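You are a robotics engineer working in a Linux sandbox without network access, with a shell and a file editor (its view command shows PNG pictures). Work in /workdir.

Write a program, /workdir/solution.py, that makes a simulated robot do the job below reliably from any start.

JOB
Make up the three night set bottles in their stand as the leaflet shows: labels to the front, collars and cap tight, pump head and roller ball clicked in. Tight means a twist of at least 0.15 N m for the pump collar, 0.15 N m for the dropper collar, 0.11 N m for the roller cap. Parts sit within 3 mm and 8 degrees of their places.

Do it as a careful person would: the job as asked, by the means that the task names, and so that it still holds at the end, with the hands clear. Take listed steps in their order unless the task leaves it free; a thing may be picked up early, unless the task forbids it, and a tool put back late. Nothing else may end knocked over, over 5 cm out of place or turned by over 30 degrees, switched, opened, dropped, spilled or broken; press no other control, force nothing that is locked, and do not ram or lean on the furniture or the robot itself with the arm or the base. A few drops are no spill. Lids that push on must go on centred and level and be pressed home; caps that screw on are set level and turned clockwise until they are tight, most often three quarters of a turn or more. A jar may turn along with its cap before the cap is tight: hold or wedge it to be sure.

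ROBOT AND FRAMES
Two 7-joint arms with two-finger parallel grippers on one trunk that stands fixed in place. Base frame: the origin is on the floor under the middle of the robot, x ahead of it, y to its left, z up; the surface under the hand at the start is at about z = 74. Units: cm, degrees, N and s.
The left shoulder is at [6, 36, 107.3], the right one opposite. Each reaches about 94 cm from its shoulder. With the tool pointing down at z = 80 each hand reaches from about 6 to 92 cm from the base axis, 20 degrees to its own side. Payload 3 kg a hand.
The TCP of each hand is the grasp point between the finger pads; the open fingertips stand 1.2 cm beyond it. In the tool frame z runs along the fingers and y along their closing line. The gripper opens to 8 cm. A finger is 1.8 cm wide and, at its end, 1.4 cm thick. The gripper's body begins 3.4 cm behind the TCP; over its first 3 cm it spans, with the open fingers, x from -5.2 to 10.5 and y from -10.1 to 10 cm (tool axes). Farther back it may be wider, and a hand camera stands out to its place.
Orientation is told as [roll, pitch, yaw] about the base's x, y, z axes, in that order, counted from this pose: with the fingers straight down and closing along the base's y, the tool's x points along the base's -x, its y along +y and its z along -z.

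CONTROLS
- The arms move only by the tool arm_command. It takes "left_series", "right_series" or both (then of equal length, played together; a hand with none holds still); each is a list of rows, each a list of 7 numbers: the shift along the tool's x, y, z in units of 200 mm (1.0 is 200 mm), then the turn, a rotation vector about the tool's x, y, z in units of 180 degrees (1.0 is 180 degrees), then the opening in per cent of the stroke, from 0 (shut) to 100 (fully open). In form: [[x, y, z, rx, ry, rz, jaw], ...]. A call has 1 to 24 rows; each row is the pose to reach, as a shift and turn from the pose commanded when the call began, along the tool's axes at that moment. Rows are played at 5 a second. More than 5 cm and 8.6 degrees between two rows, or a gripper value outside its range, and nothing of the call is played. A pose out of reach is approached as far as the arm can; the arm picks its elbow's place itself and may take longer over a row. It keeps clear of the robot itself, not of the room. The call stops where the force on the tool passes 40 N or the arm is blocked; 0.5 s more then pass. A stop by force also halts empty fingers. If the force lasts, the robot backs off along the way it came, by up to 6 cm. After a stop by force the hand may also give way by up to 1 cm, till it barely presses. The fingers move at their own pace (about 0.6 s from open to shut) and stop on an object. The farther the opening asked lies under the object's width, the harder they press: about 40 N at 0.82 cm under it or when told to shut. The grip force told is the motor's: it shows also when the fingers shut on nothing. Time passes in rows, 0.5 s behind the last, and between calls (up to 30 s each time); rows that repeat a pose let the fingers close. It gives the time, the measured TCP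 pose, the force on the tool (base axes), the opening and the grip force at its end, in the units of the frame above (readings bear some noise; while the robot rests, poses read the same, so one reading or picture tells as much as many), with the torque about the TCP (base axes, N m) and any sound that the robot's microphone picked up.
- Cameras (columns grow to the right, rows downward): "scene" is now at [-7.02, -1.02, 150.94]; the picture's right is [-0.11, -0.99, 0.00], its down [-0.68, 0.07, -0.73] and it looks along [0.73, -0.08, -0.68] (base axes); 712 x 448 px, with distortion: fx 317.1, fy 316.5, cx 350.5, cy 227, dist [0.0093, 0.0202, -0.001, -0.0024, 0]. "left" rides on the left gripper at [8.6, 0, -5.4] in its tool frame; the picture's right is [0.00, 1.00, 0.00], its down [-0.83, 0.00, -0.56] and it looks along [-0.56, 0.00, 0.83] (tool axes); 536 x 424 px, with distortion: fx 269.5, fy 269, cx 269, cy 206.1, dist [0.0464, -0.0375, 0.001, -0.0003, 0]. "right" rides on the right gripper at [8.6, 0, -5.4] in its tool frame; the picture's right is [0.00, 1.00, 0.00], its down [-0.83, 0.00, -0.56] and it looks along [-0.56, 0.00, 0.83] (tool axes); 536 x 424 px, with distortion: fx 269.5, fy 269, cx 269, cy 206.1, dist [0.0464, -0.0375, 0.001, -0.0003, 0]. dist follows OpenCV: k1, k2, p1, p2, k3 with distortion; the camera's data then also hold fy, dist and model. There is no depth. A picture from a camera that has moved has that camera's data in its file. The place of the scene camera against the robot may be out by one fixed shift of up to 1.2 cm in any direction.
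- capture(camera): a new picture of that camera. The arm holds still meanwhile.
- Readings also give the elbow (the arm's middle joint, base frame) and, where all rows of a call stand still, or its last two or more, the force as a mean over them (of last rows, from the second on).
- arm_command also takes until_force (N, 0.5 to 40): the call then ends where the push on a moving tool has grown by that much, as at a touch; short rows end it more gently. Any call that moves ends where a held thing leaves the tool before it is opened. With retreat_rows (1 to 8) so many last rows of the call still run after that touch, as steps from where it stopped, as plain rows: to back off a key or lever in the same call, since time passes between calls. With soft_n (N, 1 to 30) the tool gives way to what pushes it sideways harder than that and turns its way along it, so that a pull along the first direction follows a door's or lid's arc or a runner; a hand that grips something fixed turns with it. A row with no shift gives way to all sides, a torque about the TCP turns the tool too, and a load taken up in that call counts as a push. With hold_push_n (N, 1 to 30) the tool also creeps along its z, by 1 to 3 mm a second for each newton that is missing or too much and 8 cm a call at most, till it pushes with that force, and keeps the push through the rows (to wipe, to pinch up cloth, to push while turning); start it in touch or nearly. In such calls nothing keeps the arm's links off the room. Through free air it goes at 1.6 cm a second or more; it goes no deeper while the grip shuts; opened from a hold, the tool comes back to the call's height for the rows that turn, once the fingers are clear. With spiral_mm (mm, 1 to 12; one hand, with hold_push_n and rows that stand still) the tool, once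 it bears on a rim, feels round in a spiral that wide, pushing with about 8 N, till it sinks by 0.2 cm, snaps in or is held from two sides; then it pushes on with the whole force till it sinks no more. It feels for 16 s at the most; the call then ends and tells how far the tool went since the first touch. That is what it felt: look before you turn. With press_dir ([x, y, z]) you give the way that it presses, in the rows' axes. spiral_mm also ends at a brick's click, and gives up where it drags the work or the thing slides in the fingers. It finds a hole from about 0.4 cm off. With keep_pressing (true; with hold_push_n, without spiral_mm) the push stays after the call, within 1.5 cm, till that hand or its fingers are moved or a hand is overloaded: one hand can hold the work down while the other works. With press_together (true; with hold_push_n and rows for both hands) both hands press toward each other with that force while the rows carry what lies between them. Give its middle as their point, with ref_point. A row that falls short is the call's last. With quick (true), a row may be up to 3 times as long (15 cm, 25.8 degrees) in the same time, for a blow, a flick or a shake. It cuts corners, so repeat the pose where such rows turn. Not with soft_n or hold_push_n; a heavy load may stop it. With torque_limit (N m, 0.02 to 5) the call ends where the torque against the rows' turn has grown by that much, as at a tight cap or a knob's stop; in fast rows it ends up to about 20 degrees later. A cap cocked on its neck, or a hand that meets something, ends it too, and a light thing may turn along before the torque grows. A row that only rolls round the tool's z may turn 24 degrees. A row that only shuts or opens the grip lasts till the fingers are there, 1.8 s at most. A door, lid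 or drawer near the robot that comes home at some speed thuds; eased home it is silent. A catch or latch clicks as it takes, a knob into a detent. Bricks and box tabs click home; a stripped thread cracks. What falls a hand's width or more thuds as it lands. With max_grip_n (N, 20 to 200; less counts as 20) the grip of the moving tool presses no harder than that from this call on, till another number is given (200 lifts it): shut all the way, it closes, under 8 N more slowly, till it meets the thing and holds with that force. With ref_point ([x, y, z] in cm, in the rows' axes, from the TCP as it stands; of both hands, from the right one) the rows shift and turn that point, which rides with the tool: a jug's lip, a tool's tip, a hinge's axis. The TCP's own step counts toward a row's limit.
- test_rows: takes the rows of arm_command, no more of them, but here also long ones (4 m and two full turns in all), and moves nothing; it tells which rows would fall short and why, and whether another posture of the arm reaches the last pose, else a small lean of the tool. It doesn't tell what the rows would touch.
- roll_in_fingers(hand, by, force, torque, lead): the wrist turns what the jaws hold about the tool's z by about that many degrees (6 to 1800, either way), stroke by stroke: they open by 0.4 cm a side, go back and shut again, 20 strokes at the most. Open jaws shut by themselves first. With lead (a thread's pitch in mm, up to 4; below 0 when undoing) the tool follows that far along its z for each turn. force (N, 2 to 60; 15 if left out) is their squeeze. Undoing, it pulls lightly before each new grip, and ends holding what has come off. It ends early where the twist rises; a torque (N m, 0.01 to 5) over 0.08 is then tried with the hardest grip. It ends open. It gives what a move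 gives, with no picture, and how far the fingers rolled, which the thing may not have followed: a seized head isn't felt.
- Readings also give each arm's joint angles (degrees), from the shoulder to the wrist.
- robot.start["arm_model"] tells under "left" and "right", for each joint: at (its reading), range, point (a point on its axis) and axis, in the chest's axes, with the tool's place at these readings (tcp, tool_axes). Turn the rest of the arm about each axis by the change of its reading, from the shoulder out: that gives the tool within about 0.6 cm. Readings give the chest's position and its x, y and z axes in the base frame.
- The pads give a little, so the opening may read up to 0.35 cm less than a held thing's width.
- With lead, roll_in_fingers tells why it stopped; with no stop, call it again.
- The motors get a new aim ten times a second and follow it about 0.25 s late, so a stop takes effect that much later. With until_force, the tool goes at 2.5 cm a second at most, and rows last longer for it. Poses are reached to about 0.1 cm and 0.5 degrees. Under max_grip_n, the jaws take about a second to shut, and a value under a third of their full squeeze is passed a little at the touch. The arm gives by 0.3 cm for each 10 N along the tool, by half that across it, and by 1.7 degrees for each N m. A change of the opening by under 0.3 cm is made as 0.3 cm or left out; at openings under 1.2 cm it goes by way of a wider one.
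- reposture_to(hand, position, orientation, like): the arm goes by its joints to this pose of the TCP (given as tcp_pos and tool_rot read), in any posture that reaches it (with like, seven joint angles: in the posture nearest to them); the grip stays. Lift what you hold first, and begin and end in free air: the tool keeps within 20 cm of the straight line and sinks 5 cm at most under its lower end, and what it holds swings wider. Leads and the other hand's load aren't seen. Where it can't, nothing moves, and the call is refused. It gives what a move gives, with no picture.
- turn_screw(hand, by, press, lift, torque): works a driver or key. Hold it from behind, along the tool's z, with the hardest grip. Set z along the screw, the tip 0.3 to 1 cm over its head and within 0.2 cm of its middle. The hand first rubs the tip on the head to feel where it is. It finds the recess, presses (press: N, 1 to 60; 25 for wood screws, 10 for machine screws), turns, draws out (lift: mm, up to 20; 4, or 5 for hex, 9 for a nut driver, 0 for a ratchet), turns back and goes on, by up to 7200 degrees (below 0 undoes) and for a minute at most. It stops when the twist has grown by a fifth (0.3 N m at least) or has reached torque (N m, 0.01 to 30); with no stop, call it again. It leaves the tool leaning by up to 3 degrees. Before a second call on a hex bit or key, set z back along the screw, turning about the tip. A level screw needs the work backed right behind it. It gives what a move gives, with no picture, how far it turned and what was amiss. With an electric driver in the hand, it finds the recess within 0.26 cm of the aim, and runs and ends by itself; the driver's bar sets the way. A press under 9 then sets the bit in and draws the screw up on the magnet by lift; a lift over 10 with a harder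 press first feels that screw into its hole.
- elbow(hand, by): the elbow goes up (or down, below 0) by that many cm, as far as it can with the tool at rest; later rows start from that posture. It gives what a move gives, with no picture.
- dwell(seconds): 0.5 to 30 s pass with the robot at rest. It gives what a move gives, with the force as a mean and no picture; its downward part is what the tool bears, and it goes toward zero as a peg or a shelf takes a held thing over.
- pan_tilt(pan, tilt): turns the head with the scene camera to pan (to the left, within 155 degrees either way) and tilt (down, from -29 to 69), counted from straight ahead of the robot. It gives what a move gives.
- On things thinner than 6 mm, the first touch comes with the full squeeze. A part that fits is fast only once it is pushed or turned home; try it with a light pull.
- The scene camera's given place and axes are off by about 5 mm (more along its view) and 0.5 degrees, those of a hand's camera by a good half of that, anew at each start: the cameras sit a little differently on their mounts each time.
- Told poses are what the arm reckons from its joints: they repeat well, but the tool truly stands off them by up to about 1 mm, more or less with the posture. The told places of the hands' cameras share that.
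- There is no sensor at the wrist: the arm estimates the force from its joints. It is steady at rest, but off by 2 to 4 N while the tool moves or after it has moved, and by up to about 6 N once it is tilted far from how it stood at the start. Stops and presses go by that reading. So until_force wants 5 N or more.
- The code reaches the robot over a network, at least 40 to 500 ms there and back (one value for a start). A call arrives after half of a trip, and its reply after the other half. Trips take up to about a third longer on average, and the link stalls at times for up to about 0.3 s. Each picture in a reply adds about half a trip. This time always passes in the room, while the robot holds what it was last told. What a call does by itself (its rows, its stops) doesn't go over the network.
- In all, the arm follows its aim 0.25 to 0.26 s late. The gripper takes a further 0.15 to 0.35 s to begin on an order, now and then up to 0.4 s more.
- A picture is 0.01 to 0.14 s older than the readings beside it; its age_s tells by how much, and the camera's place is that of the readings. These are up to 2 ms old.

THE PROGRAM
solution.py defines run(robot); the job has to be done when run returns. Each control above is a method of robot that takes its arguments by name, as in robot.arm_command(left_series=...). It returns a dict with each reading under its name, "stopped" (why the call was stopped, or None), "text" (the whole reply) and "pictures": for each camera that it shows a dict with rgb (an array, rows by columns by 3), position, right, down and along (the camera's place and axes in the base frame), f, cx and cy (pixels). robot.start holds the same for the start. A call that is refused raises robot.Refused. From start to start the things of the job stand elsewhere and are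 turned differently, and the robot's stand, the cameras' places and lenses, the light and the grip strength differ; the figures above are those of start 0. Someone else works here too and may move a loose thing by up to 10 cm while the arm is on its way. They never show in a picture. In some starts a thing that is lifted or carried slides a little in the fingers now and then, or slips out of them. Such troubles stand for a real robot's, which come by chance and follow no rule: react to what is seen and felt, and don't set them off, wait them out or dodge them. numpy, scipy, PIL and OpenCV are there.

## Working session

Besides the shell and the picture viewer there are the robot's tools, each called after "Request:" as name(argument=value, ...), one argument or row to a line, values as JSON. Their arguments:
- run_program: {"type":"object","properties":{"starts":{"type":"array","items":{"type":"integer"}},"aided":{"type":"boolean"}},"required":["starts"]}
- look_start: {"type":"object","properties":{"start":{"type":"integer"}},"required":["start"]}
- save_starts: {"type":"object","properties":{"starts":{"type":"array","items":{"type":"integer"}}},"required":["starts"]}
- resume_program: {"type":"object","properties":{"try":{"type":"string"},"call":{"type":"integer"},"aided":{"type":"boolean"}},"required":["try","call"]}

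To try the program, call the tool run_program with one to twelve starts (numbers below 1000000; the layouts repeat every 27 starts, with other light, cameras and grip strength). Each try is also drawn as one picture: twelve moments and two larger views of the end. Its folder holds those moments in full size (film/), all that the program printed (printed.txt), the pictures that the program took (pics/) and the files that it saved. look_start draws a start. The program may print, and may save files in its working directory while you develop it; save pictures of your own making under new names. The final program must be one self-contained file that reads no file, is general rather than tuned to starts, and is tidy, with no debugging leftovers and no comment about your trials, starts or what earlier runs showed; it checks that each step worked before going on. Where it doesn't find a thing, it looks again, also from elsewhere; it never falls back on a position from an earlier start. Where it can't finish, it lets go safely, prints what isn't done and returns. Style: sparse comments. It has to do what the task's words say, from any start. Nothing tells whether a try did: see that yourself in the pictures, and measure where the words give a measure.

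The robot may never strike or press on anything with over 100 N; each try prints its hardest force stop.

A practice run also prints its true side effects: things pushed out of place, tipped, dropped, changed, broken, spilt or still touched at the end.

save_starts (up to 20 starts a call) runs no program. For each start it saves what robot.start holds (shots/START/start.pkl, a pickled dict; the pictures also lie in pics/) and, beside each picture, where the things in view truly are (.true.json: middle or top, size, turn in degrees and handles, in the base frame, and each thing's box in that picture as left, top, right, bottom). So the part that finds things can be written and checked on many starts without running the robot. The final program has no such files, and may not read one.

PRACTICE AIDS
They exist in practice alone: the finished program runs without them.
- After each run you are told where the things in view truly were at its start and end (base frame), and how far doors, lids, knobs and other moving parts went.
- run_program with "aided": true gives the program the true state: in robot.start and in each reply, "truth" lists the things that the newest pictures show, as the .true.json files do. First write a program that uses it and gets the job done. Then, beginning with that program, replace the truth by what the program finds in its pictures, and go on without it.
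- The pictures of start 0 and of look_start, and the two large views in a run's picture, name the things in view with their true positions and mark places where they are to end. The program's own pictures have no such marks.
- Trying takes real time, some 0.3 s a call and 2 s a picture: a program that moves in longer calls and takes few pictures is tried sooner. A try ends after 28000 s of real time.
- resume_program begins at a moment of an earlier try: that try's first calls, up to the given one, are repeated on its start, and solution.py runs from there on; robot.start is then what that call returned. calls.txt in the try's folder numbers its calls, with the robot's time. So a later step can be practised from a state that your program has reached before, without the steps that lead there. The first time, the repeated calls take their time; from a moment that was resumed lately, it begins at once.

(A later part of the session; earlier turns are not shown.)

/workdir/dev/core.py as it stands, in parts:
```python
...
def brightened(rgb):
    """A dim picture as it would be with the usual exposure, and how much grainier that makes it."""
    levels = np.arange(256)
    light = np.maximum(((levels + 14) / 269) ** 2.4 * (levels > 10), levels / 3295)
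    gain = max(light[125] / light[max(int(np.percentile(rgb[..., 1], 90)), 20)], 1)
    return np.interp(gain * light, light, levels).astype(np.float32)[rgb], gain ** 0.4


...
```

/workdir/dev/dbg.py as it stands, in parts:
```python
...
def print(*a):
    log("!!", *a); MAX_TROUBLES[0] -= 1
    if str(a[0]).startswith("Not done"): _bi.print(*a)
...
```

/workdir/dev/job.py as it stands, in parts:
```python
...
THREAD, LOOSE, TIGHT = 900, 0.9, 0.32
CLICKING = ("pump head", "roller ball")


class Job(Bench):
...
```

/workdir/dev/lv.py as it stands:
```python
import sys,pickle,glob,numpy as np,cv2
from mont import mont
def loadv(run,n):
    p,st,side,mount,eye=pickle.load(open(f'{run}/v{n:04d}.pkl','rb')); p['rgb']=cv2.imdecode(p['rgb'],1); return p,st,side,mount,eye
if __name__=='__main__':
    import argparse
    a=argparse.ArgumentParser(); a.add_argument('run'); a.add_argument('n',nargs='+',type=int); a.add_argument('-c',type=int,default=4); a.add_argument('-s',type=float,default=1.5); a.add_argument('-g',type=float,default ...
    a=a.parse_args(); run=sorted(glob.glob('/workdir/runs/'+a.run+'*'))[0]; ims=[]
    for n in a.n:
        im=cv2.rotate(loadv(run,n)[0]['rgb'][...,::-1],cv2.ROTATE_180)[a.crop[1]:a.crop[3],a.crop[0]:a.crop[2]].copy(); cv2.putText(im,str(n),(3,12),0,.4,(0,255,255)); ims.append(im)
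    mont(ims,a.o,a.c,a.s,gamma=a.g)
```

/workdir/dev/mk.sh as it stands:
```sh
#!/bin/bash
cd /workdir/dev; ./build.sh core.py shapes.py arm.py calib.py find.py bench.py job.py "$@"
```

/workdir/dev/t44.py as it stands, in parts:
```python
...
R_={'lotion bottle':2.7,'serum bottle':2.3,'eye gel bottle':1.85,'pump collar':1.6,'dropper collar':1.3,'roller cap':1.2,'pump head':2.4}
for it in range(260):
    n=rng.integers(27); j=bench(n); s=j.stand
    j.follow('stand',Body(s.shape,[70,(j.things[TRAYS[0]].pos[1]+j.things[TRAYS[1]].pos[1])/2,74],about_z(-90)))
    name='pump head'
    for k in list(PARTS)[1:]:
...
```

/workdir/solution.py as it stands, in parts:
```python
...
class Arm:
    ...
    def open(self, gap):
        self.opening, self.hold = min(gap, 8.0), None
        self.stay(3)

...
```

```bash
cd /workdir/dev; sed -e "s/name='pump head'/name=list(R_)[rng.integers(6)]/; s/range(260)/range(500)/" t44.py > t45.py; python t45.py 3 60 > /tmp/a.txt & python t18.py $(seq 0 26) > /tmp/b.txt; wait; cat /tmp/a.txt; echo; grep -c ASIDE /tmp/b.txt; grep ASIDE /tmp/b.txt | cut -c1-330; tail -3 /tmp/b.txt | cut -c1-300; cat t33.py | head -40
```

```text
lotion bottle {'direct0': 85, 'direct12': 1}
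serum bottle {'direct12': 67, 'direct0': 9}
dropper collar {'direct0': 83, 'aside0H': 1}
eye gel bottle {'direct0': 74, 'direct12': 11, 'aside24': 2, 'direct24H': 1, 'direct12H': 6, 'direct36H': 2, 'aside12': 2, 'aside0': 2, 'aside36': 1}
pump collar {'direct0': 38, 'aside12H': 2, 'aside0H': 4, 'aside12': 6, 'aside24H': 4, 'direct12': 19, 'aside36': 7, 'aside24': 1}
roller cap {'direct0': 70, 'direct12': 2}
2.49399995803833

1
7 [ 80. -10.] -9.7 -> [-13.   3.] 2.5 r 1.0 0/0 |l0.9 -77/0>-90 |r0.5 80/-12>90 ASIDE [76.593  7.541 74.4  ] 0.6 -13/-12 |l0.8 -90/0>-90 |l1.0 -1/0>0 |l1.0 -1/0>0 S150 |l0.8 -111/0>-180 |r0.5 -5/0>-45 |r0.8 -5/0>60 S100 |r0.9 10/0>-30 |r1.0 -5/0>30 S150
25 [73.1 -6. ] -1.8 -> [-7.  1.] 4.4 r 1.0 0/0 |l0.9 -80/0>-90 |r0.5 78/-12>90 |l0.8 -106/0>-90 |l1.0 -4/0>0 |l1.0 -4/0>0 S150 |l0.8 -114/0>-180 |r0.9 -7/0>-45 |r0.8 -7/0>60 S100 |r0.9 8/0>-30 |r1.0 -7/0>30 S150
26 [72. -6.] -1.4 -> [-6.  1.] 4.0 r 1.0 6/0 |l0.9 -76/0>-84 |r0.5 74/-12>96 |l0.8 -102/0>-84 |l1.0 0/0>6 |l1.0 0/0>6 S150 |l0.8 -110/0>-174 |r0.9 4/0>-39 |r0.8 4/0>66 S100 |r0.9 4/0>-24 |r1.0 -11/0>-24 S150
4.537594795227051
FILES=['core.py','shapes.py','arm.py','calib.py','find.py','bench.py','job.py']
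exec(open('off.py').read())
start=pickle.load(open('/workdir/shots/8/start.pkl','rb'))
v=getview('088_start62/',549); st=v.arm.readings['state']; pic=v.arm.pic
class R:
    class Refused(Exception): pass
    def __init__(s): s.start=start; s.r={k:x for k,x in start.items()}; s.width=3.2; s.n=0; s.total=0
    def capture(s,camera): return dict(pictures={camera:pic})
    def arm_command(s,**k):
        side='left' if 'left_series' in k else 'right'; rows=np.array(k[side+'_series']); assert 1<=len(rows)<=24; s.n+=1
        d=np.diff(np.vstack([np.zeros(6),rows[:,:6]]),axis=0); assert np.linalg.norm(d[:,:3],axis=1).max()*20<=5 and (np.linalg.norm(d[:,3:],axis=1).max()*180<=8.6 or not d[:,:5].any())
        A=Rotation.from_euler('xyz',s.r[side+'_tool_rot'],degrees=True).as_matrix()@TOOL_DOWN; row=rows[-1]; stop=None
        if 'torque_limit' in k:
            if s.total+row[5]*180>900: row=row.copy(); row[5]=max(903-s.total,3)/180; stop='twist'
            s.total+=row[5]*180
        if 'until_force' in k and len(rows)>8 and rows[0,2]<.006: row=rows[5]; stop='force'
        s.r[side+'_tcp_pos']=list(s.r[side+'_tcp_pos']+A@row[:3]*20); A=A@turn(row[3:6]*180)
        s.r[side+'_tool_rot']=list(Rotation.from_matrix(A@TOOL_DOWN).as_euler('xyz',degrees=True)); s.r[side+'_finger_gap']=max(row[6]*.08,s.width if row[6]==0 else 0)
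        return dict(s.r,stopped=stop)
r=R(); j=Job(r); j.things={k:Body(SHAPES[k.split()[-1] if k in TRAYS else k],*p) for k,p in st['things'].items()}; j.mounted=list(st['mounted'])
for a in j.arms: a.level=st['level']
L,Rt=j.arms
print('sweep as in 62',j.sweep(Rt,'dropper collar',j.seat_of('dropper collar').pos+2.5*UP,3.6))
j.things['serum bottle']=j.place_of('serum bottle'); j.things['pump head']=j.seat_of('pump head')
print('sweep nominal',j.sweep(Rt,'dropper collar',j.seat_of('dropper collar').pos+2.5*UP,3.6))
j.still_there=lambda *a:True; j.track_stand=lambda *a:True
def sits(a,n,p=0): j.things[n]=j.seat_of(n).moved(spin=-5*(n=='pump head' and r.n<mark+5)); return True
j.sits=sits; s0=j.stroke
def stroke(a,n,*x): r.width=PARTS[n].width; o=s0(a,n,*x); r.width=1.1; print('  stroke',n,x,np.round(o[0]),o[1]); return o
j.stroke=stroke
r.total=0; j.turned=0; r.width=2.6; j.level_cap(Rt,'dropper collar'); j.screw(Rt,'dropper collar'); j.park(Rt)
r.width=3.2; j.level_cap(L,'pump collar')
sc=j.see_collar; hs=iter([1,1,None,.8,1,.8]); j.see_collar=lambda a:(sc(a),next(hs))[1]
fc=j.feel_collar; fs=iter([1,1,1,.85,.7]); j.feel_collar=lambda a:(fc(a),next(fs))[1]
ls=j.let_slip_in; j.let_slip_in=lambda *a:(ls(*a),False)[1]
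r.total=-90; j.start_thread(L); j.screw(L,'pump collar')
mark=r.n; r.width=1.8; j.true_nozzle(); print('ok',r.n)
```

```bash
cd /workdir/dev; ./mk.sh; python t33.py | tail -4; python -m pyflakes ../solution.py 2>&1 | head; awk 'length>135' ../solution.py | wc -l; wc -l ../solution.py; diff old/sol_092_clean.py ../solution.py
```

```text
  stroke pump collar (np.float64(140.0), 0.32) 140.0 False
  stroke pump collar (70, 0.32) 43.0 True
  stroke pump collar (70, 0.32) 3.0 True
ok 227
python3.13: No module named pyflakes
0
1526 ../solution.py
7a8
> from itertools import product
43a45,52
> def brightened(rgb):
>     """A dim picture as it would be with the usual exposure, and how much grainier that makes it."""
>     levels = np.arange(256)
>     light = np.maximum(((levels + 14) / 269) ** 2.4 * (levels > 10), levels / 3295)
>     gain = max(light[125] / light[max(int(np.percentile(rgb[..., 1], 90)), 20)], 1)
>     return np.interp(gain * light, light, levels).astype(np.float32)[rgb], gain ** 0.4
> 
> 
173c182
<         self.rgb = np.ascontiguousarray(picture["rgb"])
---
>         self.rgb, self.grain = brightened(np.ascontiguousarray(picture["rgb"], np.uint8))
182c191
<         self.tone = cv2.GaussianBlur(np.sqrt(self.rgb.astype(np.float32) + 10), (0, 0), 0.6)
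---
>         self.tone = cv2.GaussianBlur(np.sqrt(self.rgb + 10), (0, 0), 0.3 + 0.3 * self.grain)
218c227
<             red, green, blue = np.log(cv2.GaussianBlur(self.rgb.astype(np.float32), (0, 0), 0.7) + 6).transpose(2, 0, 1)
---
>             red, green, blue = np.log(cv2.GaussianBlur(self.rgb, (0, 0), 0.7 * self.grain) + 6).transpose(2, 0, 1)
762c771
<     """Sets an upright body onto the edges nearby."""
---
>     """Sets an upright body onto the edges nearby; gives the share of its edges that were matched."""
765c774
<     fit(body, views, (0.3, 0.3, 0.05), 0, 0 if name in ROUND else 3, others)
---
>     return fit(body, views, (0.3, 0.3, 0.05), 0, 0 if name in ROUND else 3, others)
792c801,802
< FOUND, NO_WAY = 0.27, -5
---
> # the likeness that counts as found, and a grip's ease that is good enough or stands for none at all
> FOUND, EASY, NO_WAY = 0.27, 0.2, -5
808,814c818,825
<     for shallow in (0,) if name in ("stand", *HOLDERS) else (0, 0.9):
<         for pitch in (0, -12, 12, -24, 24, -36, 36):
<             height = PARTS[name].grip + max(0.016 * abs(pitch), shallow + 0.004 * abs(pitch))
<             for side in sides:
<                 for at in STAND_WALLS if name == "stand" else (0,):
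<                     body = Body(SHAPES[name], np.zeros(3), np.eye(3))
<                     yield abs(pitch) / 28 + shallow, Hold(name, body, np.array([at, 0, height]), tool_axes(side, pitch))
---
>     skews = (0, -22, 22) if name == "pump head" else (0,)
>     shallows = (0,) if name in ("stand", *HOLDERS) else (0, 0.9)
>     walls = STAND_WALLS if name == "stand" else (0,)
>     body = Body(SHAPES[name], np.zeros(3), np.eye(3))
>     for shallow, skew, pitch, side, at in product(shallows, skews, (0, -12, 12, -24, 24, -36, 36), sides, walls):
>         height = PARTS[name].grip + max(0.016 * abs(pitch), shallow + 0.004 * abs(pitch))
>         hold = Hold(name, body, np.array([at, 0, height]), tool_axes(side + skew, pitch))
>         yield abs(pitch) / 28 + abs(skew) / 25 + shallow, hold
823c834,839
<         self.things, self.scores, self.last_seen, self.mounted = {}, {}, {}, []
---
>         self.things, self.scores, self.last_seen, self.mounted, self.retries = {}, {}, {}, [], 0
> 
>     @property
>     def elsewhere(self):
>         """An angle that gives each new try at a step other views."""
>         return 25 * math.sin(2 * self.retries)
910c926
<     def plan_grip(self, arm, name, goal):
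---
>     def plan_grip(self, arm, name, goal, start=None):
915,918c931,935
<                 ease, body = self.best_turn(arm, hold, self.things[name], 1 + length_below(name))
<                 ease = min(ease, self.best_turn(arm, hold, goal, PARTS[name].entry + 3)[0]) - drawback
<                 if ease > best[0]:
<                     best = ease, *hold.tool_pose(body)
---
>                 ease, body = self.best_turn(arm, hold, start or self.things[name], 1 + length_below(name))
>                 if ease - drawback > best[0]:
>                     ease = min(ease, self.best_turn(arm, hold, goal, PARTS[name].entry + 3)[0]) - drawback
>                     if ease > best[0]:
>                         best = ease, *hold.tool_pose(body)
969c986
<         return [self.see(arm, centre + (0, aside * arm.sign, 1), distance, yaw * arm.sign)
---
>         return [self.see(arm, centre + (0, aside * arm.sign, 1), distance, (yaw + self.elsewhere) * arm.sign)
1020,1022c1037,1038
<         views = [self.see(arm, point, 16, yaw * arm.sign) for yaw in (-45, 15)]
<         refine(name, body, views)
<         if likeness(body, views, holder_of(name, body)) < FOUND:
---
>         views = [self.see(arm, point, 16, (yaw + self.elsewhere) * arm.sign) for yaw in (-45, 15)]
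>         if refine(name, body, views) < 0.3 or likeness(body, views, holder_of(name, body)) < 0.6 * FOUND:
1040c1056,1057
<             views = [self.see(arm, point, 16, self.stand.yaw + 90 + 4 * at + aside * arm.sign) for aside in (-32, 32)]
---
>             yaw = self.stand.yaw + 90 + 4 * at + self.elsewhere / 2
>             views = [self.see(arm, point, 16, yaw + aside * arm.sign) for aside in (-32, 32)]
1071,1072c1088,1092
<     def free_spot(self, arm, name):
<         """An upright pose on a tray, in easy reach and away from the other things."""
---
>     def easier_spot(self, arm, name):
>         """For a part that stands awkwardly, a free pose on a tray that it can be taken to, and easily on from."""
>         goal = self.place_of(name)
>         if name in HOLDERS or self.plan_grip(arm, name, goal)[0] > EASY:
>             return None
1074,1077c1094,1103
<         spots = np.vstack([self.things[tray].world(grid((10, 4.5, 0), 1.5)) for tray in TRAYS])
<         spot = max(spots, key=lambda pos: min(*(apart(pos, other) for other in others), arm.reach(pos + 6 * UP) + 2, 9)
<                    - apart(pos, self.things[name].pos) / 20)
<         return Body(SHAPES[name], np.r_[spot[:2], arm.level + TRAY_FLOOR], self.stand.axes)
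---
>         spots = np.vstack([self.things[tray].world(grid((9, 4.5, 0), 2.25)) for tray in TRAYS])
>         spots[:, 2] = arm.level + TRAY_FLOOR
>         spots = [pos for pos in spots if arm.reach(pos + 6 * UP) > 2 and min(apart(pos, other) for other in others) > 5]
>         spots.sort(key=lambda pos: apart(pos, self.things[name].pos) / 20
>                    - min(*(apart(pos, other) for other in others), arm.reach(pos + 6 * UP) + 2, 9))
>         for pos in spots[:30]:
>             spot = Body(SHAPES[name], pos, self.stand.axes)
>             if self.plan_grip(arm, name, goal, spot)[0] > EASY and self.plan_grip(arm, name, spot)[0] > NO_WAY:
>                 return spot
>         return None
1098c1124
<         for tries_left in reversed(range(6)):
---
>         for self.retries in range(6):
1104c1130
<                 if not tries_left:
---
>                 if self.retries == 5:
1247,1248c1273,1274
<         if name not in HOLDERS and self.plan_grip(arm, name, self.place_of(name))[0] < 0.2:
<             spot = self.free_spot(arm, name)
---
>         spot = self.easier_spot(arm, name)
>         if spot:
```

```bash
cd /workdir/dev; python - <<'EOF'
s=open('job.py').read()
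s=s.replace('''        for self.retries in range(6):
            try:''','''        for retries in range(TRIES):
            self.retries = retries
            try:''').replace("if self.retries == 5:","if retries == TRIES - 1:").replace('''CLICKING = ("pump head", "roller ball")
''','''CLICKING = ("pump head", "roller ball")
TRIES = 6
''')
open('job.py','w').write(s)
EOF
./mk.sh; python t33.py | tail -1; cp ../solution.py old/sol_093_clean.py
```

```text
ok 227
```

Request:
run_program(
  starts=[93,98,102,103,104,105,106,107,108,109,110,111],
)

```text
start 93: the program ran to its end; ended at 1866 s after 1071 calls; force stops 0; side effects: none; picture: runs/094_start93/film.png
truly, at the start (base frame, cm): bottle stand middle [75.0, 5.0, 75.4], turned -90.0 degrees; lotion bottle middle [76.0, 34.5, 79.4], turned -76.0 degrees; serum bottle middle [78.6, -15.3, 78.4], turned -113.0 degrees; eye gel bottle middle [76.0, 24.0, 78.0], turned -102.0 degrees; pump stem middle [76.5, 41.0, 79.8], turned -90.0 degrees; dropper pipette middle [78.4, -32.3, 79.2], turned -93.0 degrees; pump collar middle [69.0, 37.0, 75.3], turned -90.0 degrees; pump head middle [69.3, 27.8, 75.3], turned -20.0 degrees; dropper collar middle [71.5, -18.5, 75.3], turned -93.0 degrees; roller ball middle [71.4, -32.0, 75.7], turned -93.0 degrees; roller cap middle [75.2, -24.7, 76.0], turned -93.0 degrees; right serum tray middle [75.3, -22.7, 77.3], turned -93.0 degrees; left serum tray middle [73.0, 31.5, 78.2], turned -90.0 degrees
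truly, at the end (base frame, cm): bottle stand middle [71.1, 4.0, 75.4], turned -90.0 degrees; lotion bottle middle [71.1, 10.5, 79.8], turned -91.0 degrees; serum bottle middle [71.1, 4.0, 78.8], turned -91.0 degrees; eye gel bottle middle [71.0, -2.0, 78.4], turned -91.0 degrees; pump stem middle [71.2, 10.4, 82.2], turned 120.0 degrees; dropper pipette middle [71.1, 4.1, 81.4], turned -51.0 degrees; pump collar middle [71.1, 10.5, 84.5], turned -5.0 degrees; pump head middle [70.4, 10.5, 87.2], turned -93.0 degrees; dropper collar middle [71.1, 4.0, 82.5], turned 135.0 degrees; roller cap middle [71.0, -2.0, 82.4], turned 57.0 degrees; left serum tray middle [73.0, 31.5, 78.2], turned -90.0 degrees

start 98: the program ran to its end; ended at 1549 s after 850 calls; force stops 0; side effects: none; picture: runs/094_start98/film.png
truly, at the start (base frame, cm): bottle stand middle [72.3, -5.4, 75.4], turned -83.0 degrees; lotion bottle middle [76.0, 24.5, 79.4], turned -76.0 degrees; serum bottle middle [78.6, -27.9, 78.4], turned -118.0 degrees; eye gel bottle middle [76.0, 14.0, 78.0], turned -102.0 degrees; pump stem middle [76.5, 31.0, 79.8], turned -90.0 degrees; dropper pipette middle [76.7, -44.8, 79.2], turned -98.0 degrees; pump collar middle [69.0, 27.0, 75.3], turned -90.0 degrees; pump head middle [69.3, 17.8, 75.3], turned -20.0 degrees; dropper collar middle [71.2, -30.4, 75.3], turned -98.0 degrees; roller ball middle [69.8, -43.8, 75.7], turned -98.0 degrees; roller cap middle [74.3, -36.9, 76.0], turned -98.0 degrees; left serum tray middle [73.0, 21.5, 78.2], turned -90.0 degrees; right serum tray middle [74.6, -34.9, 77.3], turned -98.0 degrees
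truly, at the end (base frame, cm): bottle stand middle [66.3, -4.2, 75.4], turned -83.0 degrees; lotion bottle middle [65.6, 2.1, 79.8], turned -83.0 degrees; serum bottle middle [66.3, -4.2, 78.8], turned -84.0 degrees; eye gel bottle middle [67.0, -10.2, 78.4], turned -83.0 degrees; pump stem middle [65.7, 2.1, 82.2], turned 172.0 degrees; dropper pipette middle [66.3, -4.2, 81.4], turned -136.0 degrees; pump collar middle [65.6, 2.1, 84.5], turned -55.0 degrees; pump head middle [64.9, 2.1, 87.2], turned -87.0 degrees; dropper collar middle [66.3, -4.2, 82.5], turned 139.0 degrees; roller cap middle [67.0, -10.2, 82.4], turned 59.0 degrees; right serum tray middle [74.6, -34.9, 77.3], turned -98.0 degrees
the pump head has moved
the pump head is no longer where it was
the pump head has moved

start 102: the program ran to its end; ended at 1887 s after 1010 calls; force stops 0; side effects: none; picture: runs/094_start102/film.png
truly, at the start (base frame, cm): bottle stand middle [81.9, -8.4, 75.4], turned 160.0 degrees; lotion bottle middle [83.4, 22.8, 79.4], turned -84.0 degrees; serum bottle middle [80.7, -25.1, 78.4], turned -100.0 degrees; eye gel bottle middle [81.9, 12.4, 78.0], turned -110.0 degrees; pump stem middle [84.7, 29.2, 79.8], turned -98.0 degrees; dropper pipette middle [84.2, -41.7, 79.2], turned -80.0 degrees; pump collar middle [76.8, 26.2, 75.3], turned -98.0 degrees; pump head middle [75.7, 17.1, 75.3], turned -28.0 degrees; dropper collar middle [74.4, -29.7, 75.3], turned -80.0 degrees; roller ball middle [77.3, -42.9, 75.7], turned -80.0 degrees; roller cap middle [79.4, -34.9, 76.0], turned -80.0 degrees; left serum tray middle [80.0, 20.2, 78.2], turned -98.0 degrees; right serum tray middle [79.1, -33.0, 77.3], turned -80.0 degrees
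truly, at the end (base frame, cm): bottle stand middle [67.0, -4.3, 75.4], turned -90.0 degrees; lotion bottle middle [67.0, 2.0, 79.8], turned -90.0 degrees; serum bottle middle [66.9, -4.4, 78.8], turned -91.0 degrees; eye gel bottle middle [66.9, -10.3, 78.4], turned -90.0 degrees; pump stem middle [67.1, 2.0, 82.2], turned -15.0 degrees; dropper pipette middle [66.9, -4.4, 81.4], turned -128.0 degrees; pump collar middle [67.0, 2.0, 84.5], turned 110.0 degrees; pump head middle [66.3, 2.1, 87.2], turned -92.0 degrees; dropper collar middle [66.9, -4.4, 82.5], turned 150.0 degrees; roller cap middle [66.9, -10.3, 82.4], turned 145.0 degrees
the eye gel bottle has moved

start 103: the program ran to its end; ended at 1305 s after 814 calls; force stops 0; side effects: none; picture: runs/094_start103/film.png
truly, at the start (base frame, cm): bottle stand middle [75.0, -10.0, 75.4], turned -90.0 degrees; lotion bottle middle [76.0, 19.5, 79.4], turned -76.0 degrees; serum bottle middle [76.6, -30.4, 78.4], turned -115.0 degrees; eye gel bottle middle [76.0, 9.0, 78.0], turned -102.0 degrees; pump stem middle [76.5, 26.0, 79.8], turned -90.0 degrees; dropper pipette middle [75.7, -47.4, 79.2], turned -95.0 degrees; pump collar middle [69.0, 22.0, 75.3], turned -90.0 degrees; pump head middle [69.2, 12.8, 75.3], turned -20.0 degrees; dropper collar middle [69.3, -33.3, 75.3], turned -95.0 degrees; roller ball middle [68.7, -46.8, 75.7], turned -95.0 degrees; roller cap middle [72.8, -39.6, 76.0], turned -95.0 degrees; left serum tray middle [73.0, 16.5, 78.2], turned -90.0 degrees; right serum tray middle [73.0, -37.6, 77.3], turned -95.0 degrees
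truly, at the end (base frame, cm): bottle stand middle [64.1, -8.0, 75.4], turned -90.0 degrees; lotion bottle middle [64.1, -1.6, 79.8], turned -88.0 degrees; serum bottle middle [64.1, -8.0, 78.8], turned -90.0 degrees; eye gel bottle middle [64.1, -14.0, 78.4], turned -90.0 degrees; pump stem middle [64.2, -1.6, 82.2], turned 167.0 degrees; dropper pipette middle [64.0, -8.1, 81.4], turned -60.0 degrees; pump collar middle [64.1, -1.6, 84.5], turned 25.0 degrees; pump head middle [63.4, -1.6, 87.2], turned -91.0 degrees; dropper collar middle [64.1, -8.0, 82.5], turned 136.0 degrees; roller cap middle [64.1, -14.0, 82.4], turned 58.0 degrees; right serum tray middle [73.0, -37.6, 77.3], turned -95.0 degrees
the pump collar has moved
the pump collar is no longer where it was

start 104: the program ran to its end; ended at 1417 s after 802 calls; force stops 0; side effects: none; picture: runs/094_start104/film.png
truly, at the start (base frame, cm): bottle stand middle [80.0, 5.0, 75.4], turned -90.0 degrees; lotion bottle middle [81.0, 34.5, 79.4], turned -76.0 degrees; serum bottle middle [83.8, -18.1, 78.4], turned -121.0 degrees; eye gel bottle middle [81.0, 24.0, 78.0], turned -102.0 degrees; pump stem middle [81.5, 41.0, 79.8], turned -90.0 degrees; dropper pipette middle [81.0, -34.8, 79.2], turned -101.0 degrees; pump collar middle [74.0, 37.0, 75.3], turned -90.0 degrees; pump head middle [74.3, 27.8, 75.3], turned -20.0 degrees; dropper collar middle [76.3, -20.1, 75.3], turned -101.0 degrees; roller ball middle [74.1, -33.5, 75.7], turned -101.0 degrees; roller cap middle [79.0, -26.8, 76.0], turned -101.0 degrees; right serum tray middle [79.4, -24.8, 77.3], turned -101.0 degrees; left serum tray middle [78.0, 31.5, 78.2], turned -90.0 degrees
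truly, at the end (base frame, cm): bottle stand middle [72.0, 3.0, 75.4], turned -90.0 degrees; lotion bottle middle [72.0, 9.4, 79.8], turned -90.0 degrees; serum bottle middle [72.0, 3.0, 78.8], turned -91.0 degrees; eye gel bottle middle [72.0, -3.0, 78.4], turned -93.0 degrees; pump stem middle [72.2, 9.4, 82.2], turned 163.0 degrees; dropper pipette middle [72.0, 3.0, 81.4], turned -142.0 degrees; pump collar middle [72.0, 9.4, 84.5], turned 51.0 degrees; pump head middle [71.4, 9.4, 87.2], turned -91.0 degrees; dropper collar middle [72.0, 3.0, 82.5], turned 142.0 degrees; roller cap middle [72.0, -3.0, 82.4], turned 121.0 degrees; left serum tray middle [78.0, 31.5, 78.2], turned -90.0 degrees

start 105: the program ran to its end; ended at 1633 s after 1027 calls; force stops 0; side effects: none; picture: runs/094_start105/film.png
truly, at the start (base frame, cm): bottle stand middle [70.4, 10.4, 75.4], turned -91.0 degrees; lotion bottle middle [76.0, 39.5, 79.4], turned -76.0 degrees; serum bottle middle [77.2, -11.6, 78.4], turned -109.0 degrees; eye gel bottle middle [76.0, 29.0, 78.0], turned -102.0 degrees; pump stem middle [76.5, 46.0, 79.8], turned -90.0 degrees; dropper pipette middle [77.9, -28.6, 79.2], turned -89.0 degrees; pump collar middle [69.0, 42.0, 75.3], turned -90.0 degrees; pump head middle [69.3, 32.8, 75.3], turned -20.0 degrees; dropper collar middle [70.2, -15.2, 75.3], turned -89.0 degrees; roller ball middle [70.9, -28.7, 75.7], turned -89.0 degrees; roller cap middle [74.3, -21.1, 76.0], turned -89.0 degrees; right serum tray middle [74.3, -19.1, 77.3], turned -89.0 degrees; left serum tray middle [73.0, 36.5, 78.2], turned -90.0 degrees
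truly, at the end (base frame, cm): bottle stand middle [68.3, 8.5, 75.4], turned -91.0 degrees; lotion bottle middle [68.3, 14.9, 79.8], turned -91.0 degrees; serum bottle middle [68.3, 8.5, 78.8], turned -92.0 degrees; eye gel bottle middle [68.2, 2.5, 78.4], turned -91.0 degrees; pump stem middle [68.5, 14.8, 82.2], turned 52.0 degrees; dropper pipette middle [68.2, 8.4, 81.4], turned -44.0 degrees; pump collar middle [68.3, 14.9, 84.5], turned -65.0 degrees; pump head middle [67.7, 14.9, 87.2], turned -94.0 degrees; dropper collar middle [68.3, 8.5, 82.5], turned 139.0 degrees; roller cap middle [68.2, 2.5, 82.4], turned 150.0 degrees; left serum tray middle [73.0, 36.5, 78.2], turned -90.0 degrees

start 106: the program ran to its end; ended at 1358 s after 904 calls; force stops 0; side effects: none; picture: runs/094_start106/film.png
truly, at the start (base frame, cm): bottle stand middle [73.1, -6.0, 75.4], turned -90.0 degrees; lotion bottle middle [76.9, 22.4, 79.4], turned -80.0 degrees; serum bottle middle [76.6, -25.7, 78.4], turned -102.0 degrees; eye gel bottle middle [76.1, 11.9, 78.0], turned -106.0 degrees; pump stem middle [77.8, 28.9, 79.8], turned -94.0 degrees; dropper pipette middle [79.4, -42.4, 79.2], turned -82.0 degrees; pump collar middle [70.1, 25.4, 75.3], turned -94.0 degrees; pump head middle [69.7, 16.2, 75.3], turned -24.0 degrees; dropper collar middle [70.1, -30.1, 75.3], turned -82.0 degrees; roller ball middle [72.4, -43.4, 75.7], turned -82.0 degrees; roller cap middle [74.9, -35.5, 76.0], turned -82.0 degrees; left serum tray middle [73.7, 19.6, 78.2], turned -94.0 degrees; right serum tray middle [74.6, -33.5, 77.3], turned -82.0 degrees
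truly, at the end (base frame, cm): bottle stand middle [66.2, -5.1, 75.4], turned -90.0 degrees; lotion bottle middle [66.2, 1.3, 79.8], turned -90.0 degrees; serum bottle middle [66.2, -5.1, 78.8], turned -92.0 degrees; eye gel bottle middle [66.2, -11.0, 78.4], turned -90.0 degrees; pump stem middle [66.3, 1.3, 82.2], turned 6.0 degrees; dropper pipette middle [66.2, -5.1, 81.4], turned -128.0 degrees; pump collar middle [66.2, 1.3, 84.5], turned -120.0 degrees; pump head middle [65.5, 1.3, 87.2], turned -91.0 degrees; dropper collar middle [66.2, -5.1, 82.5], turned 148.0 degrees; roller cap middle [66.2, -11.0, 82.4], turned 53.0 degrees; right serum tray middle [74.6, -33.5, 77.3], turned -82.0 degrees

start 107: the program ran to its end; ended at 1730 s after 1066 calls; force stops 0; side effects: none; picture: runs/094_start107/film.png
truly, at the start (base frame, cm): bottle stand middle [72.0, -6.0, 75.4], turned -84.0 degrees; lotion bottle middle [76.0, 24.5, 79.4], turned -76.0 degrees; serum bottle middle [76.1, -25.1, 78.4], turned -106.0 degrees; eye gel bottle middle [76.0, 14.0, 78.0], turned -102.0 degrees; pump stem middle [76.5, 31.0, 79.8], turned -90.0 degrees; dropper pipette middle [77.8, -42.0, 79.2], turned -86.0 degrees; pump collar middle [69.0, 27.0, 75.3], turned -90.0 degrees; pump head middle [69.3, 17.8, 75.3], turned -20.0 degrees; dropper collar middle [69.3, -29.1, 75.3], turned -86.0 degrees; roller ball middle [70.8, -42.5, 75.7], turned -86.0 degrees; roller cap middle [73.8, -34.8, 76.0], turned -86.0 degrees; right serum tray middle [73.6, -32.8, 77.3], turned -86.0 degrees; left serum tray middle [73.0, 21.5, 78.2], turned -90.0 degrees
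truly, at the end (base frame, cm): bottle stand middle [66.1, -4.0, 75.4], turned -84.0 degrees; lotion bottle middle [65.3, 2.4, 79.8], turned -82.0 degrees; serum bottle middle [66.0, -4.0, 78.8], turned -84.0 degrees; eye gel bottle middle [66.8, -10.0, 78.4], turned -85.0 degrees; pump stem middle [65.5, 2.4, 82.2], turned 104.0 degrees; dropper pipette middle [66.1, -4.0, 81.4], turned -122.0 degrees; pump collar middle [65.3, 2.4, 84.5], turned -17.0 degrees; pump head middle [64.7, 2.3, 87.2], turned -82.0 degrees; dropper collar middle [66.0, -4.0, 82.5], turned 152.0 degrees; roller cap middle [66.8, -10.0, 82.4], turned 70.0 degrees; right serum tray middle [73.6, -32.8, 77.3], turned -86.0 degrees
the pump head has moved
the pump head is no longer where it was

start 108: the program ran to its end; ended at 1768 s after 1260 calls; force stops 0; side effects: none; picture: runs/094_start108/film.png
truly, at the start (base frame, cm): bottle stand middle [73.5, -5.7, 75.4], turned -97.0 degrees; lotion bottle middle [76.3, 23.5, 79.4], turned -72.0 degrees; serum bottle middle [77.0, -25.6, 78.4], turned -111.0 degrees; eye gel bottle middle [76.9, 13.0, 78.0], turned -98.0 degrees; pump stem middle [76.4, 30.0, 79.8], turned -86.0 degrees; dropper pipette middle [77.2, -42.6, 79.2], turned -91.0 degrees; pump collar middle [69.1, 25.5, 75.3], turned -86.0 degrees; pump head middle [69.9, 16.4, 75.3], turned -16.0 degrees; dropper collar middle [70.0, -28.9, 75.3], turned -91.0 degrees; roller ball middle [70.2, -42.4, 75.7], turned -91.0 degrees; roller cap middle [73.8, -35.0, 76.0], turned -91.0 degrees; left serum tray middle [73.5, 20.3, 78.2], turned -86.0 degrees; right serum tray middle [73.9, -33.0, 77.3], turned -91.0 degrees
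truly, at the end (base frame, cm): bottle stand middle [67.5, -4.7, 75.4], turned -97.0 degrees; lotion bottle middle [68.3, 1.7, 79.8], turned -97.0 degrees; serum bottle middle [67.5, -4.7, 78.8], turned -97.0 degrees; eye gel bottle middle [66.8, -10.6, 78.4], turned -97.0 degrees; pump stem middle [68.4, 1.7, 82.2], turned -22.0 degrees; dropper pipette middle [67.5, -4.7, 81.4], turned -55.0 degrees; pump collar middle [68.3, 1.7, 84.5], turned 105.0 degrees; pump head middle [67.7, 1.8, 87.2], turned -100.0 degrees; dropper collar middle [67.5, -4.7, 82.5], turned 131.0 degrees; roller cap middle [66.8, -10.6, 82.4], turned 127.0 degrees; right serum tray middle [73.9, -33.0, 77.3], turned -91.0 degrees
the pump head has moved
the pump head is no longer where it was

start 109: the program ran to its end; ended at 1315 s after 769 calls; force stops 0; side effects: none; picture: runs/094_start109/film.png
truly, at the start (base frame, cm): bottle stand middle [75.2, -6.2, 75.4], turned -91.0 degrees; lotion bottle middle [76.0, 24.5, 79.4], turned -76.0 degrees; serum bottle middle [79.9, -27.4, 78.4], turned -122.0 degrees; eye gel bottle middle [76.0, 14.0, 78.0], turned -102.0 degrees; pump stem middle [76.5, 31.0, 79.8], turned -90.0 degrees; pump collar middle [69.0, 27.0, 75.3], turned -90.0 degrees; pump head middle [69.3, 17.8, 75.3], turned -20.0 degrees; dropper collar middle [72.3, -29.3, 75.3], turned -102.0 degrees; roller ball middle [69.9, -42.6, 75.7], turned -102.0 degrees; roller cap middle [75.0, -36.0, 76.0], turned -102.0 degrees; left serum tray middle [73.0, 21.5, 78.2], turned -90.0 degrees; right serum tray middle [75.4, -34.1, 77.3], turned -102.0 degrees
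truly, at the end (base frame, cm): bottle stand middle [67.3, -4.1, 75.4], turned -91.0 degrees; lotion bottle middle [67.5, 2.4, 79.8], turned -91.0 degrees; serum bottle middle [67.3, -4.1, 78.8], turned -92.0 degrees; eye gel bottle middle [67.2, -10.0, 78.4], turned -91.0 degrees; pump stem middle [67.6, 2.4, 82.2], turned -151.0 degrees; dropper pipette middle [67.3, -4.1, 81.4], turned -149.0 degrees; pump collar middle [67.5, 2.4, 84.5], turned 85.0 degrees; pump head middle [66.8, 2.4, 87.2], turned -90.0 degrees; dropper collar middle [67.3, -4.1, 82.5], turned 143.0 degrees; roller cap middle [67.2, -10.0, 82.4], turned 137.0 degrees; right serum tray middle [75.4, -34.0, 77.3], turned -102.0 degrees

start 110: the program ran to its end; ended at 1600 s after 957 calls; force stops 0; side effects: none; picture: runs/094_start110/film.png
truly, at the start (base frame, cm): bottle stand middle [77.3, 10.1, 75.4], turned -94.0 degrees; lotion bottle middle [81.0, 39.5, 79.4], turned -76.0 degrees; serum bottle middle [80.6, -11.7, 78.4], turned -108.0 degrees; eye gel bottle middle [81.0, 29.0, 78.0], turned -102.0 degrees; dropper pipette middle [81.6, -28.7, 79.2], turned -88.0 degrees; pump collar middle [74.0, 42.0, 75.3], turned -90.0 degrees; pump head middle [74.3, 32.8, 75.3], turned -20.0 degrees; dropper collar middle [73.7, -15.4, 75.3], turned -88.0 degrees; roller ball middle [74.6, -28.9, 75.7], turned -88.0 degrees; roller cap middle [77.9, -21.3, 76.0], turned -88.0 degrees; right serum tray middle [77.8, -19.3, 77.3], turned -88.0 degrees; left serum tray middle [78.0, 36.5, 78.2], turned -90.0 degrees
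truly, at the end (base frame, cm): bottle stand middle [70.4, 5.2, 75.4], turned -94.0 degrees; lotion bottle middle [70.8, 11.6, 79.8], turned -94.0 degrees; serum bottle middle [70.4, 5.2, 78.8], turned -96.0 degrees; eye gel bottle middle [70.0, -0.8, 78.4], turned -95.0 degrees; pump stem middle [71.0, 11.6, 82.2], turned 2.0 degrees; dropper pipette middle [70.4, 5.2, 81.4], turned -49.0 degrees; pump collar middle [70.8, 11.6, 84.5], turned -95.0 degrees; pump head middle [70.2, 11.7, 87.2], turned -95.0 degrees; dropper collar middle [70.4, 5.2, 82.5], turned 137.0 degrees; roller cap middle [70.0, -0.8, 82.4], turned 145.0 degrees; left serum tray middle [78.0, 36.5, 78.2], turned -90.0 degrees

start 111: the program ran to its end; ended at 1741 s after 1170 calls; force stops 0; side effects: none; picture: runs/094_start111/film.png
truly, at the start (base frame, cm): bottle stand middle [72.9, 4.2, 75.4], turned -95.0 degrees; lotion bottle middle [76.0, 34.5, 79.4], turned -76.0 degrees; serum bottle middle [77.2, -14.7, 78.4], turned -104.0 degrees; eye gel bottle middle [76.0, 24.0, 78.0], turned -102.0 degrees; pump stem middle [76.5, 41.0, 79.8], turned -90.0 degrees; dropper pipette middle [79.5, -31.6, 79.2], turned -84.0 degrees; pump collar middle [69.0, 37.0, 75.3], turned -90.0 degrees; pump head middle [69.3, 27.8, 75.3], turned -20.0 degrees; dropper collar middle [70.6, -19.0, 75.3], turned -84.0 degrees; roller ball middle [72.6, -32.3, 75.7], turned -84.0 degrees; roller cap middle [75.2, -24.5, 76.0], turned -84.0 degrees; right serum tray middle [75.0, -22.5, 77.3], turned -84.0 degrees; left serum tray middle [73.0, 31.5, 78.2], turned -90.0 degrees
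truly, at the end (base frame, cm): bottle stand middle [72.8, 4.2, 75.4], turned -95.0 degrees; lotion bottle middle [73.3, 10.6, 79.8], turned -95.0 degrees; serum bottle middle [72.8, 4.2, 78.8], turned -97.0 degrees; eye gel bottle middle [72.2, -1.8, 78.4], turned -96.0 degrees; pump stem middle [73.5, 10.6, 82.2], turned -89.0 degrees; dropper pipette middle [72.8, 4.2, 81.4], turned -45.0 degrees; pump collar middle [73.3, 10.6, 84.5], turned 166.0 degrees; pump head middle [72.7, 10.7, 87.2], turned -97.0 degrees; dropper collar middle [72.8, 4.2, 82.5], turned 140.0 degrees; roller cap middle [72.2, -1.8, 82.4], turned 120.0 degrees; left serum tray middle [73.0, 31.5, 78.2], turned -90.0 degrees
the roller cap has moved
```

```bash
cd /workdir; cmp solution.py runs/094_start111/solution.py && echo same-file
python - <<'EOF'
import numpy as np
# end truth copied from the run's reply: stand, lotion, serum, gel, stem, pipette, pump collar, head, dropper collar, cap
D={93:[(71.1,4.0,75.4,-90),(71.1,10.5,79.8,-91),(71.1,4.0,78.8,-91),(71.0,-2.0,78.4,-91),(71.2,10.4,82.2),(71.1,4.1,81.4),(71.1,10.5,84.5),(70.4,10.5,87.2,-93),(71.1,4.0,82.5),(71.0,-2.0,82.4)],
98:[(66.3,-4.2,75.4,-83),(65.6,2.1,79.8,-83),(66.3,-4.2,78.8,-84),(67.0,-10.2,78.4,-83),(65.7,2.1,82.2),(66.3,-4.2,81.4),(65.6,2.1,84.5),(64.9,2.1,87.2,-87),(66.3,-4.2,82.5),(67.0,-10.2,82.4)],
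102:[(67.0,-4.3,75.4,-90),(67.0,2.0,79.8,-90),(66.9,-4.4,78.8,-91),(66.9,-10.3,78.4,-90),(67.1,2.0,82.2),(66.9,-4.4,81.4),(67.0,2.0,84.5),(66.3,2.1,87.2,-92),(66.9,-4.4,82.5),(66.9,-10.3,82.4)],
103:[(64.1,-8.0,75.4,-90),(64.1,-1.6,79.8,-88),(64.1,-8.0,78.8,-90),(64.1,-14.0,78.4,-90),(64.2,-1.6,82.2),(64.0,-8.1,81.4),(64.1,-1.6,84.5),(63.4,-1.6,87.2,-91),(64.1,-8.0,82.5),(64.1,-14.0,82.4)],
104:[(72.0,3.0,75.4,-90),(72.0,9.4,79.8,-90),(72.0,3.0,78.8,-91),(72.0,-3.0,78.4,-93),(72.2,9.4,82.2),(72.0,3.0,81.4),(72.0,9.4,84.5),(71.4,9.4,87.2,-91),(72.0,3.0,82.5),(72.0,-3.0,82.4)],
105:[(68.3,8.5,75.4,-91),(68.3,14.9,79.8,-91),(68.3,8.5,78.8,-92),(68.2,2.5,78.4,-91),(68.5,14.8,82.2),(68.2,8.4,81.4),(68.3,14.9,84.5),(67.7,14.9,87.2,-94),(68.3,8.5,82.5),(68.2,2.5,82.4)],
106:[(66.2,-5.1,75.4,-90),(66.2,1.3,79.8,-90),(66.2,-5.1,78.8,-92),(66.2,-11.0,78.4,-90),(66.3,1.3,82.2),(66.2,-5.1,81.4),(66.2,1.3,84.5),(65.5,1.3,87.2,-91),(66.2,-5.1,82.5),(66.2,-11.0,82.4)],
107:[(66.1,-4.0,75.4,-84),(65.3,2.4,79.8,-82),(66.0,-4.0,78.8,-84),(66.8,-10.0,78.4,-85),(65.5,2.4,82.2),(66.1,-4.0,81.4),(65.3,2.4,84.5),(64.7,2.3,87.2,-82),(66.0,-4.0,82.5),(66.8,-10.0,82.4)],
108:[(67.5,-4.7,75.4,-97),(68.3,1.7,79.8,-97),(67.5,-4.7,78.8,-97),(66.8,-10.6,78.4,-97),(68.4,1.7,82.2),(67.5,-4.7,81.4),(68.3,1.7,84.5),(67.7,1.8,87.2,-100),(67.5,-4.7,82.5),(66.8,-10.6,82.4)],
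109:[(67.3,-4.1,75.4,-91),(67.5,2.4,79.8,-91),(67.3,-4.1,78.8,-92),(67.2,-10.0,78.4,-91),(67.6,2.4,82.2),(67.3,-4.1,81.4),(67.5,2.4,84.5),(66.8,2.4,87.2,-90),(67.3,-4.1,82.5),(67.2,-10.0,82.4)],
110:[(70.4,5.2,75.4,-94),(70.8,11.6,79.8,-94),(70.4,5.2,78.8,-96),(70.0,-0.8,78.4,-95),(71.0,11.6,82.2),(70.4,5.2,81.4),(70.8,11.6,84.5),(70.2,11.7,87.2,-95),(70.4,5.2,82.5),(70.0,-0.8,82.4)],
111:[(72.8,4.2,75.4,-95),(73.3,10.6,79.8,-95),(72.8,4.2,78.8,-97),(72.2,-1.8,78.4,-96),(73.5,10.6,82.2),(72.8,4.2,81.4),(73.3,10.6,84.5),(72.7,10.7,87.2,-97),(72.8,4.2,82.5),(72.2,-1.8,82.4)]}
L=[('lotion',-6.4,0,79.8),('serum',0,0,78.8),('gel',6,0,78.4),('stem',-6.4,0,82.2),('pipette',0,0,81.4),('pcollar',-6.4,0,84.5),('head',-6.4,-.75,87.2),('dcollar',0,0,82.5),('cap',6,0,82.4)]
for n,(s,*P) in D.items():
    a=np.radians(s[3]); R=np.array([[np.cos(a),-np.sin(a)],[np.sin(a),np.cos(a)]])
    e=[(np.linalg.norm(np.r_[np.array(p[:2])-s[:2]-R@l[1:3],p[2]-l[3]]),l[0]) for p,l in zip(P,L)]
    print(n,'worst %.1f mm (%s)'%(10*max(e)[0],max(e)[1]),'worst turn',max(abs(p[3]-s[3]) for p in P if len(p)>3))
EOF
ls runs/094_start102/film | tr '\n' ' '
```

```text
same-file
93 worst 1.1 mm (head) worst turn 3
98 worst 1.9 mm (stem) worst turn 4
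102 worst 1.4 mm (stem) worst turn 2
103 worst 1.4 mm (pipette) worst turn 2
104 worst 2.0 mm (stem) worst turn 3
105 worst 1.4 mm (pipette) worst turn 3
106 worst 1.0 mm (gel) worst turn 2
107 worst 1.4 mm (pcollar) worst turn 2
108 worst 1.7 mm (head) worst turn 3
109 worst 2.1 mm (stem) worst turn 1
110 worst 1.5 mm (stem) worst turn 2
111 worst 1.4 mm (stem) worst turn 2
00_0s.png 01_52s.png 02_114s.png 03_188s.png 04_301s.png 05_474s.png 06_649s.png 07_842s.png 08_1038s.png 09_1285s.png 10_1585s.png 11_1887s.png 
```

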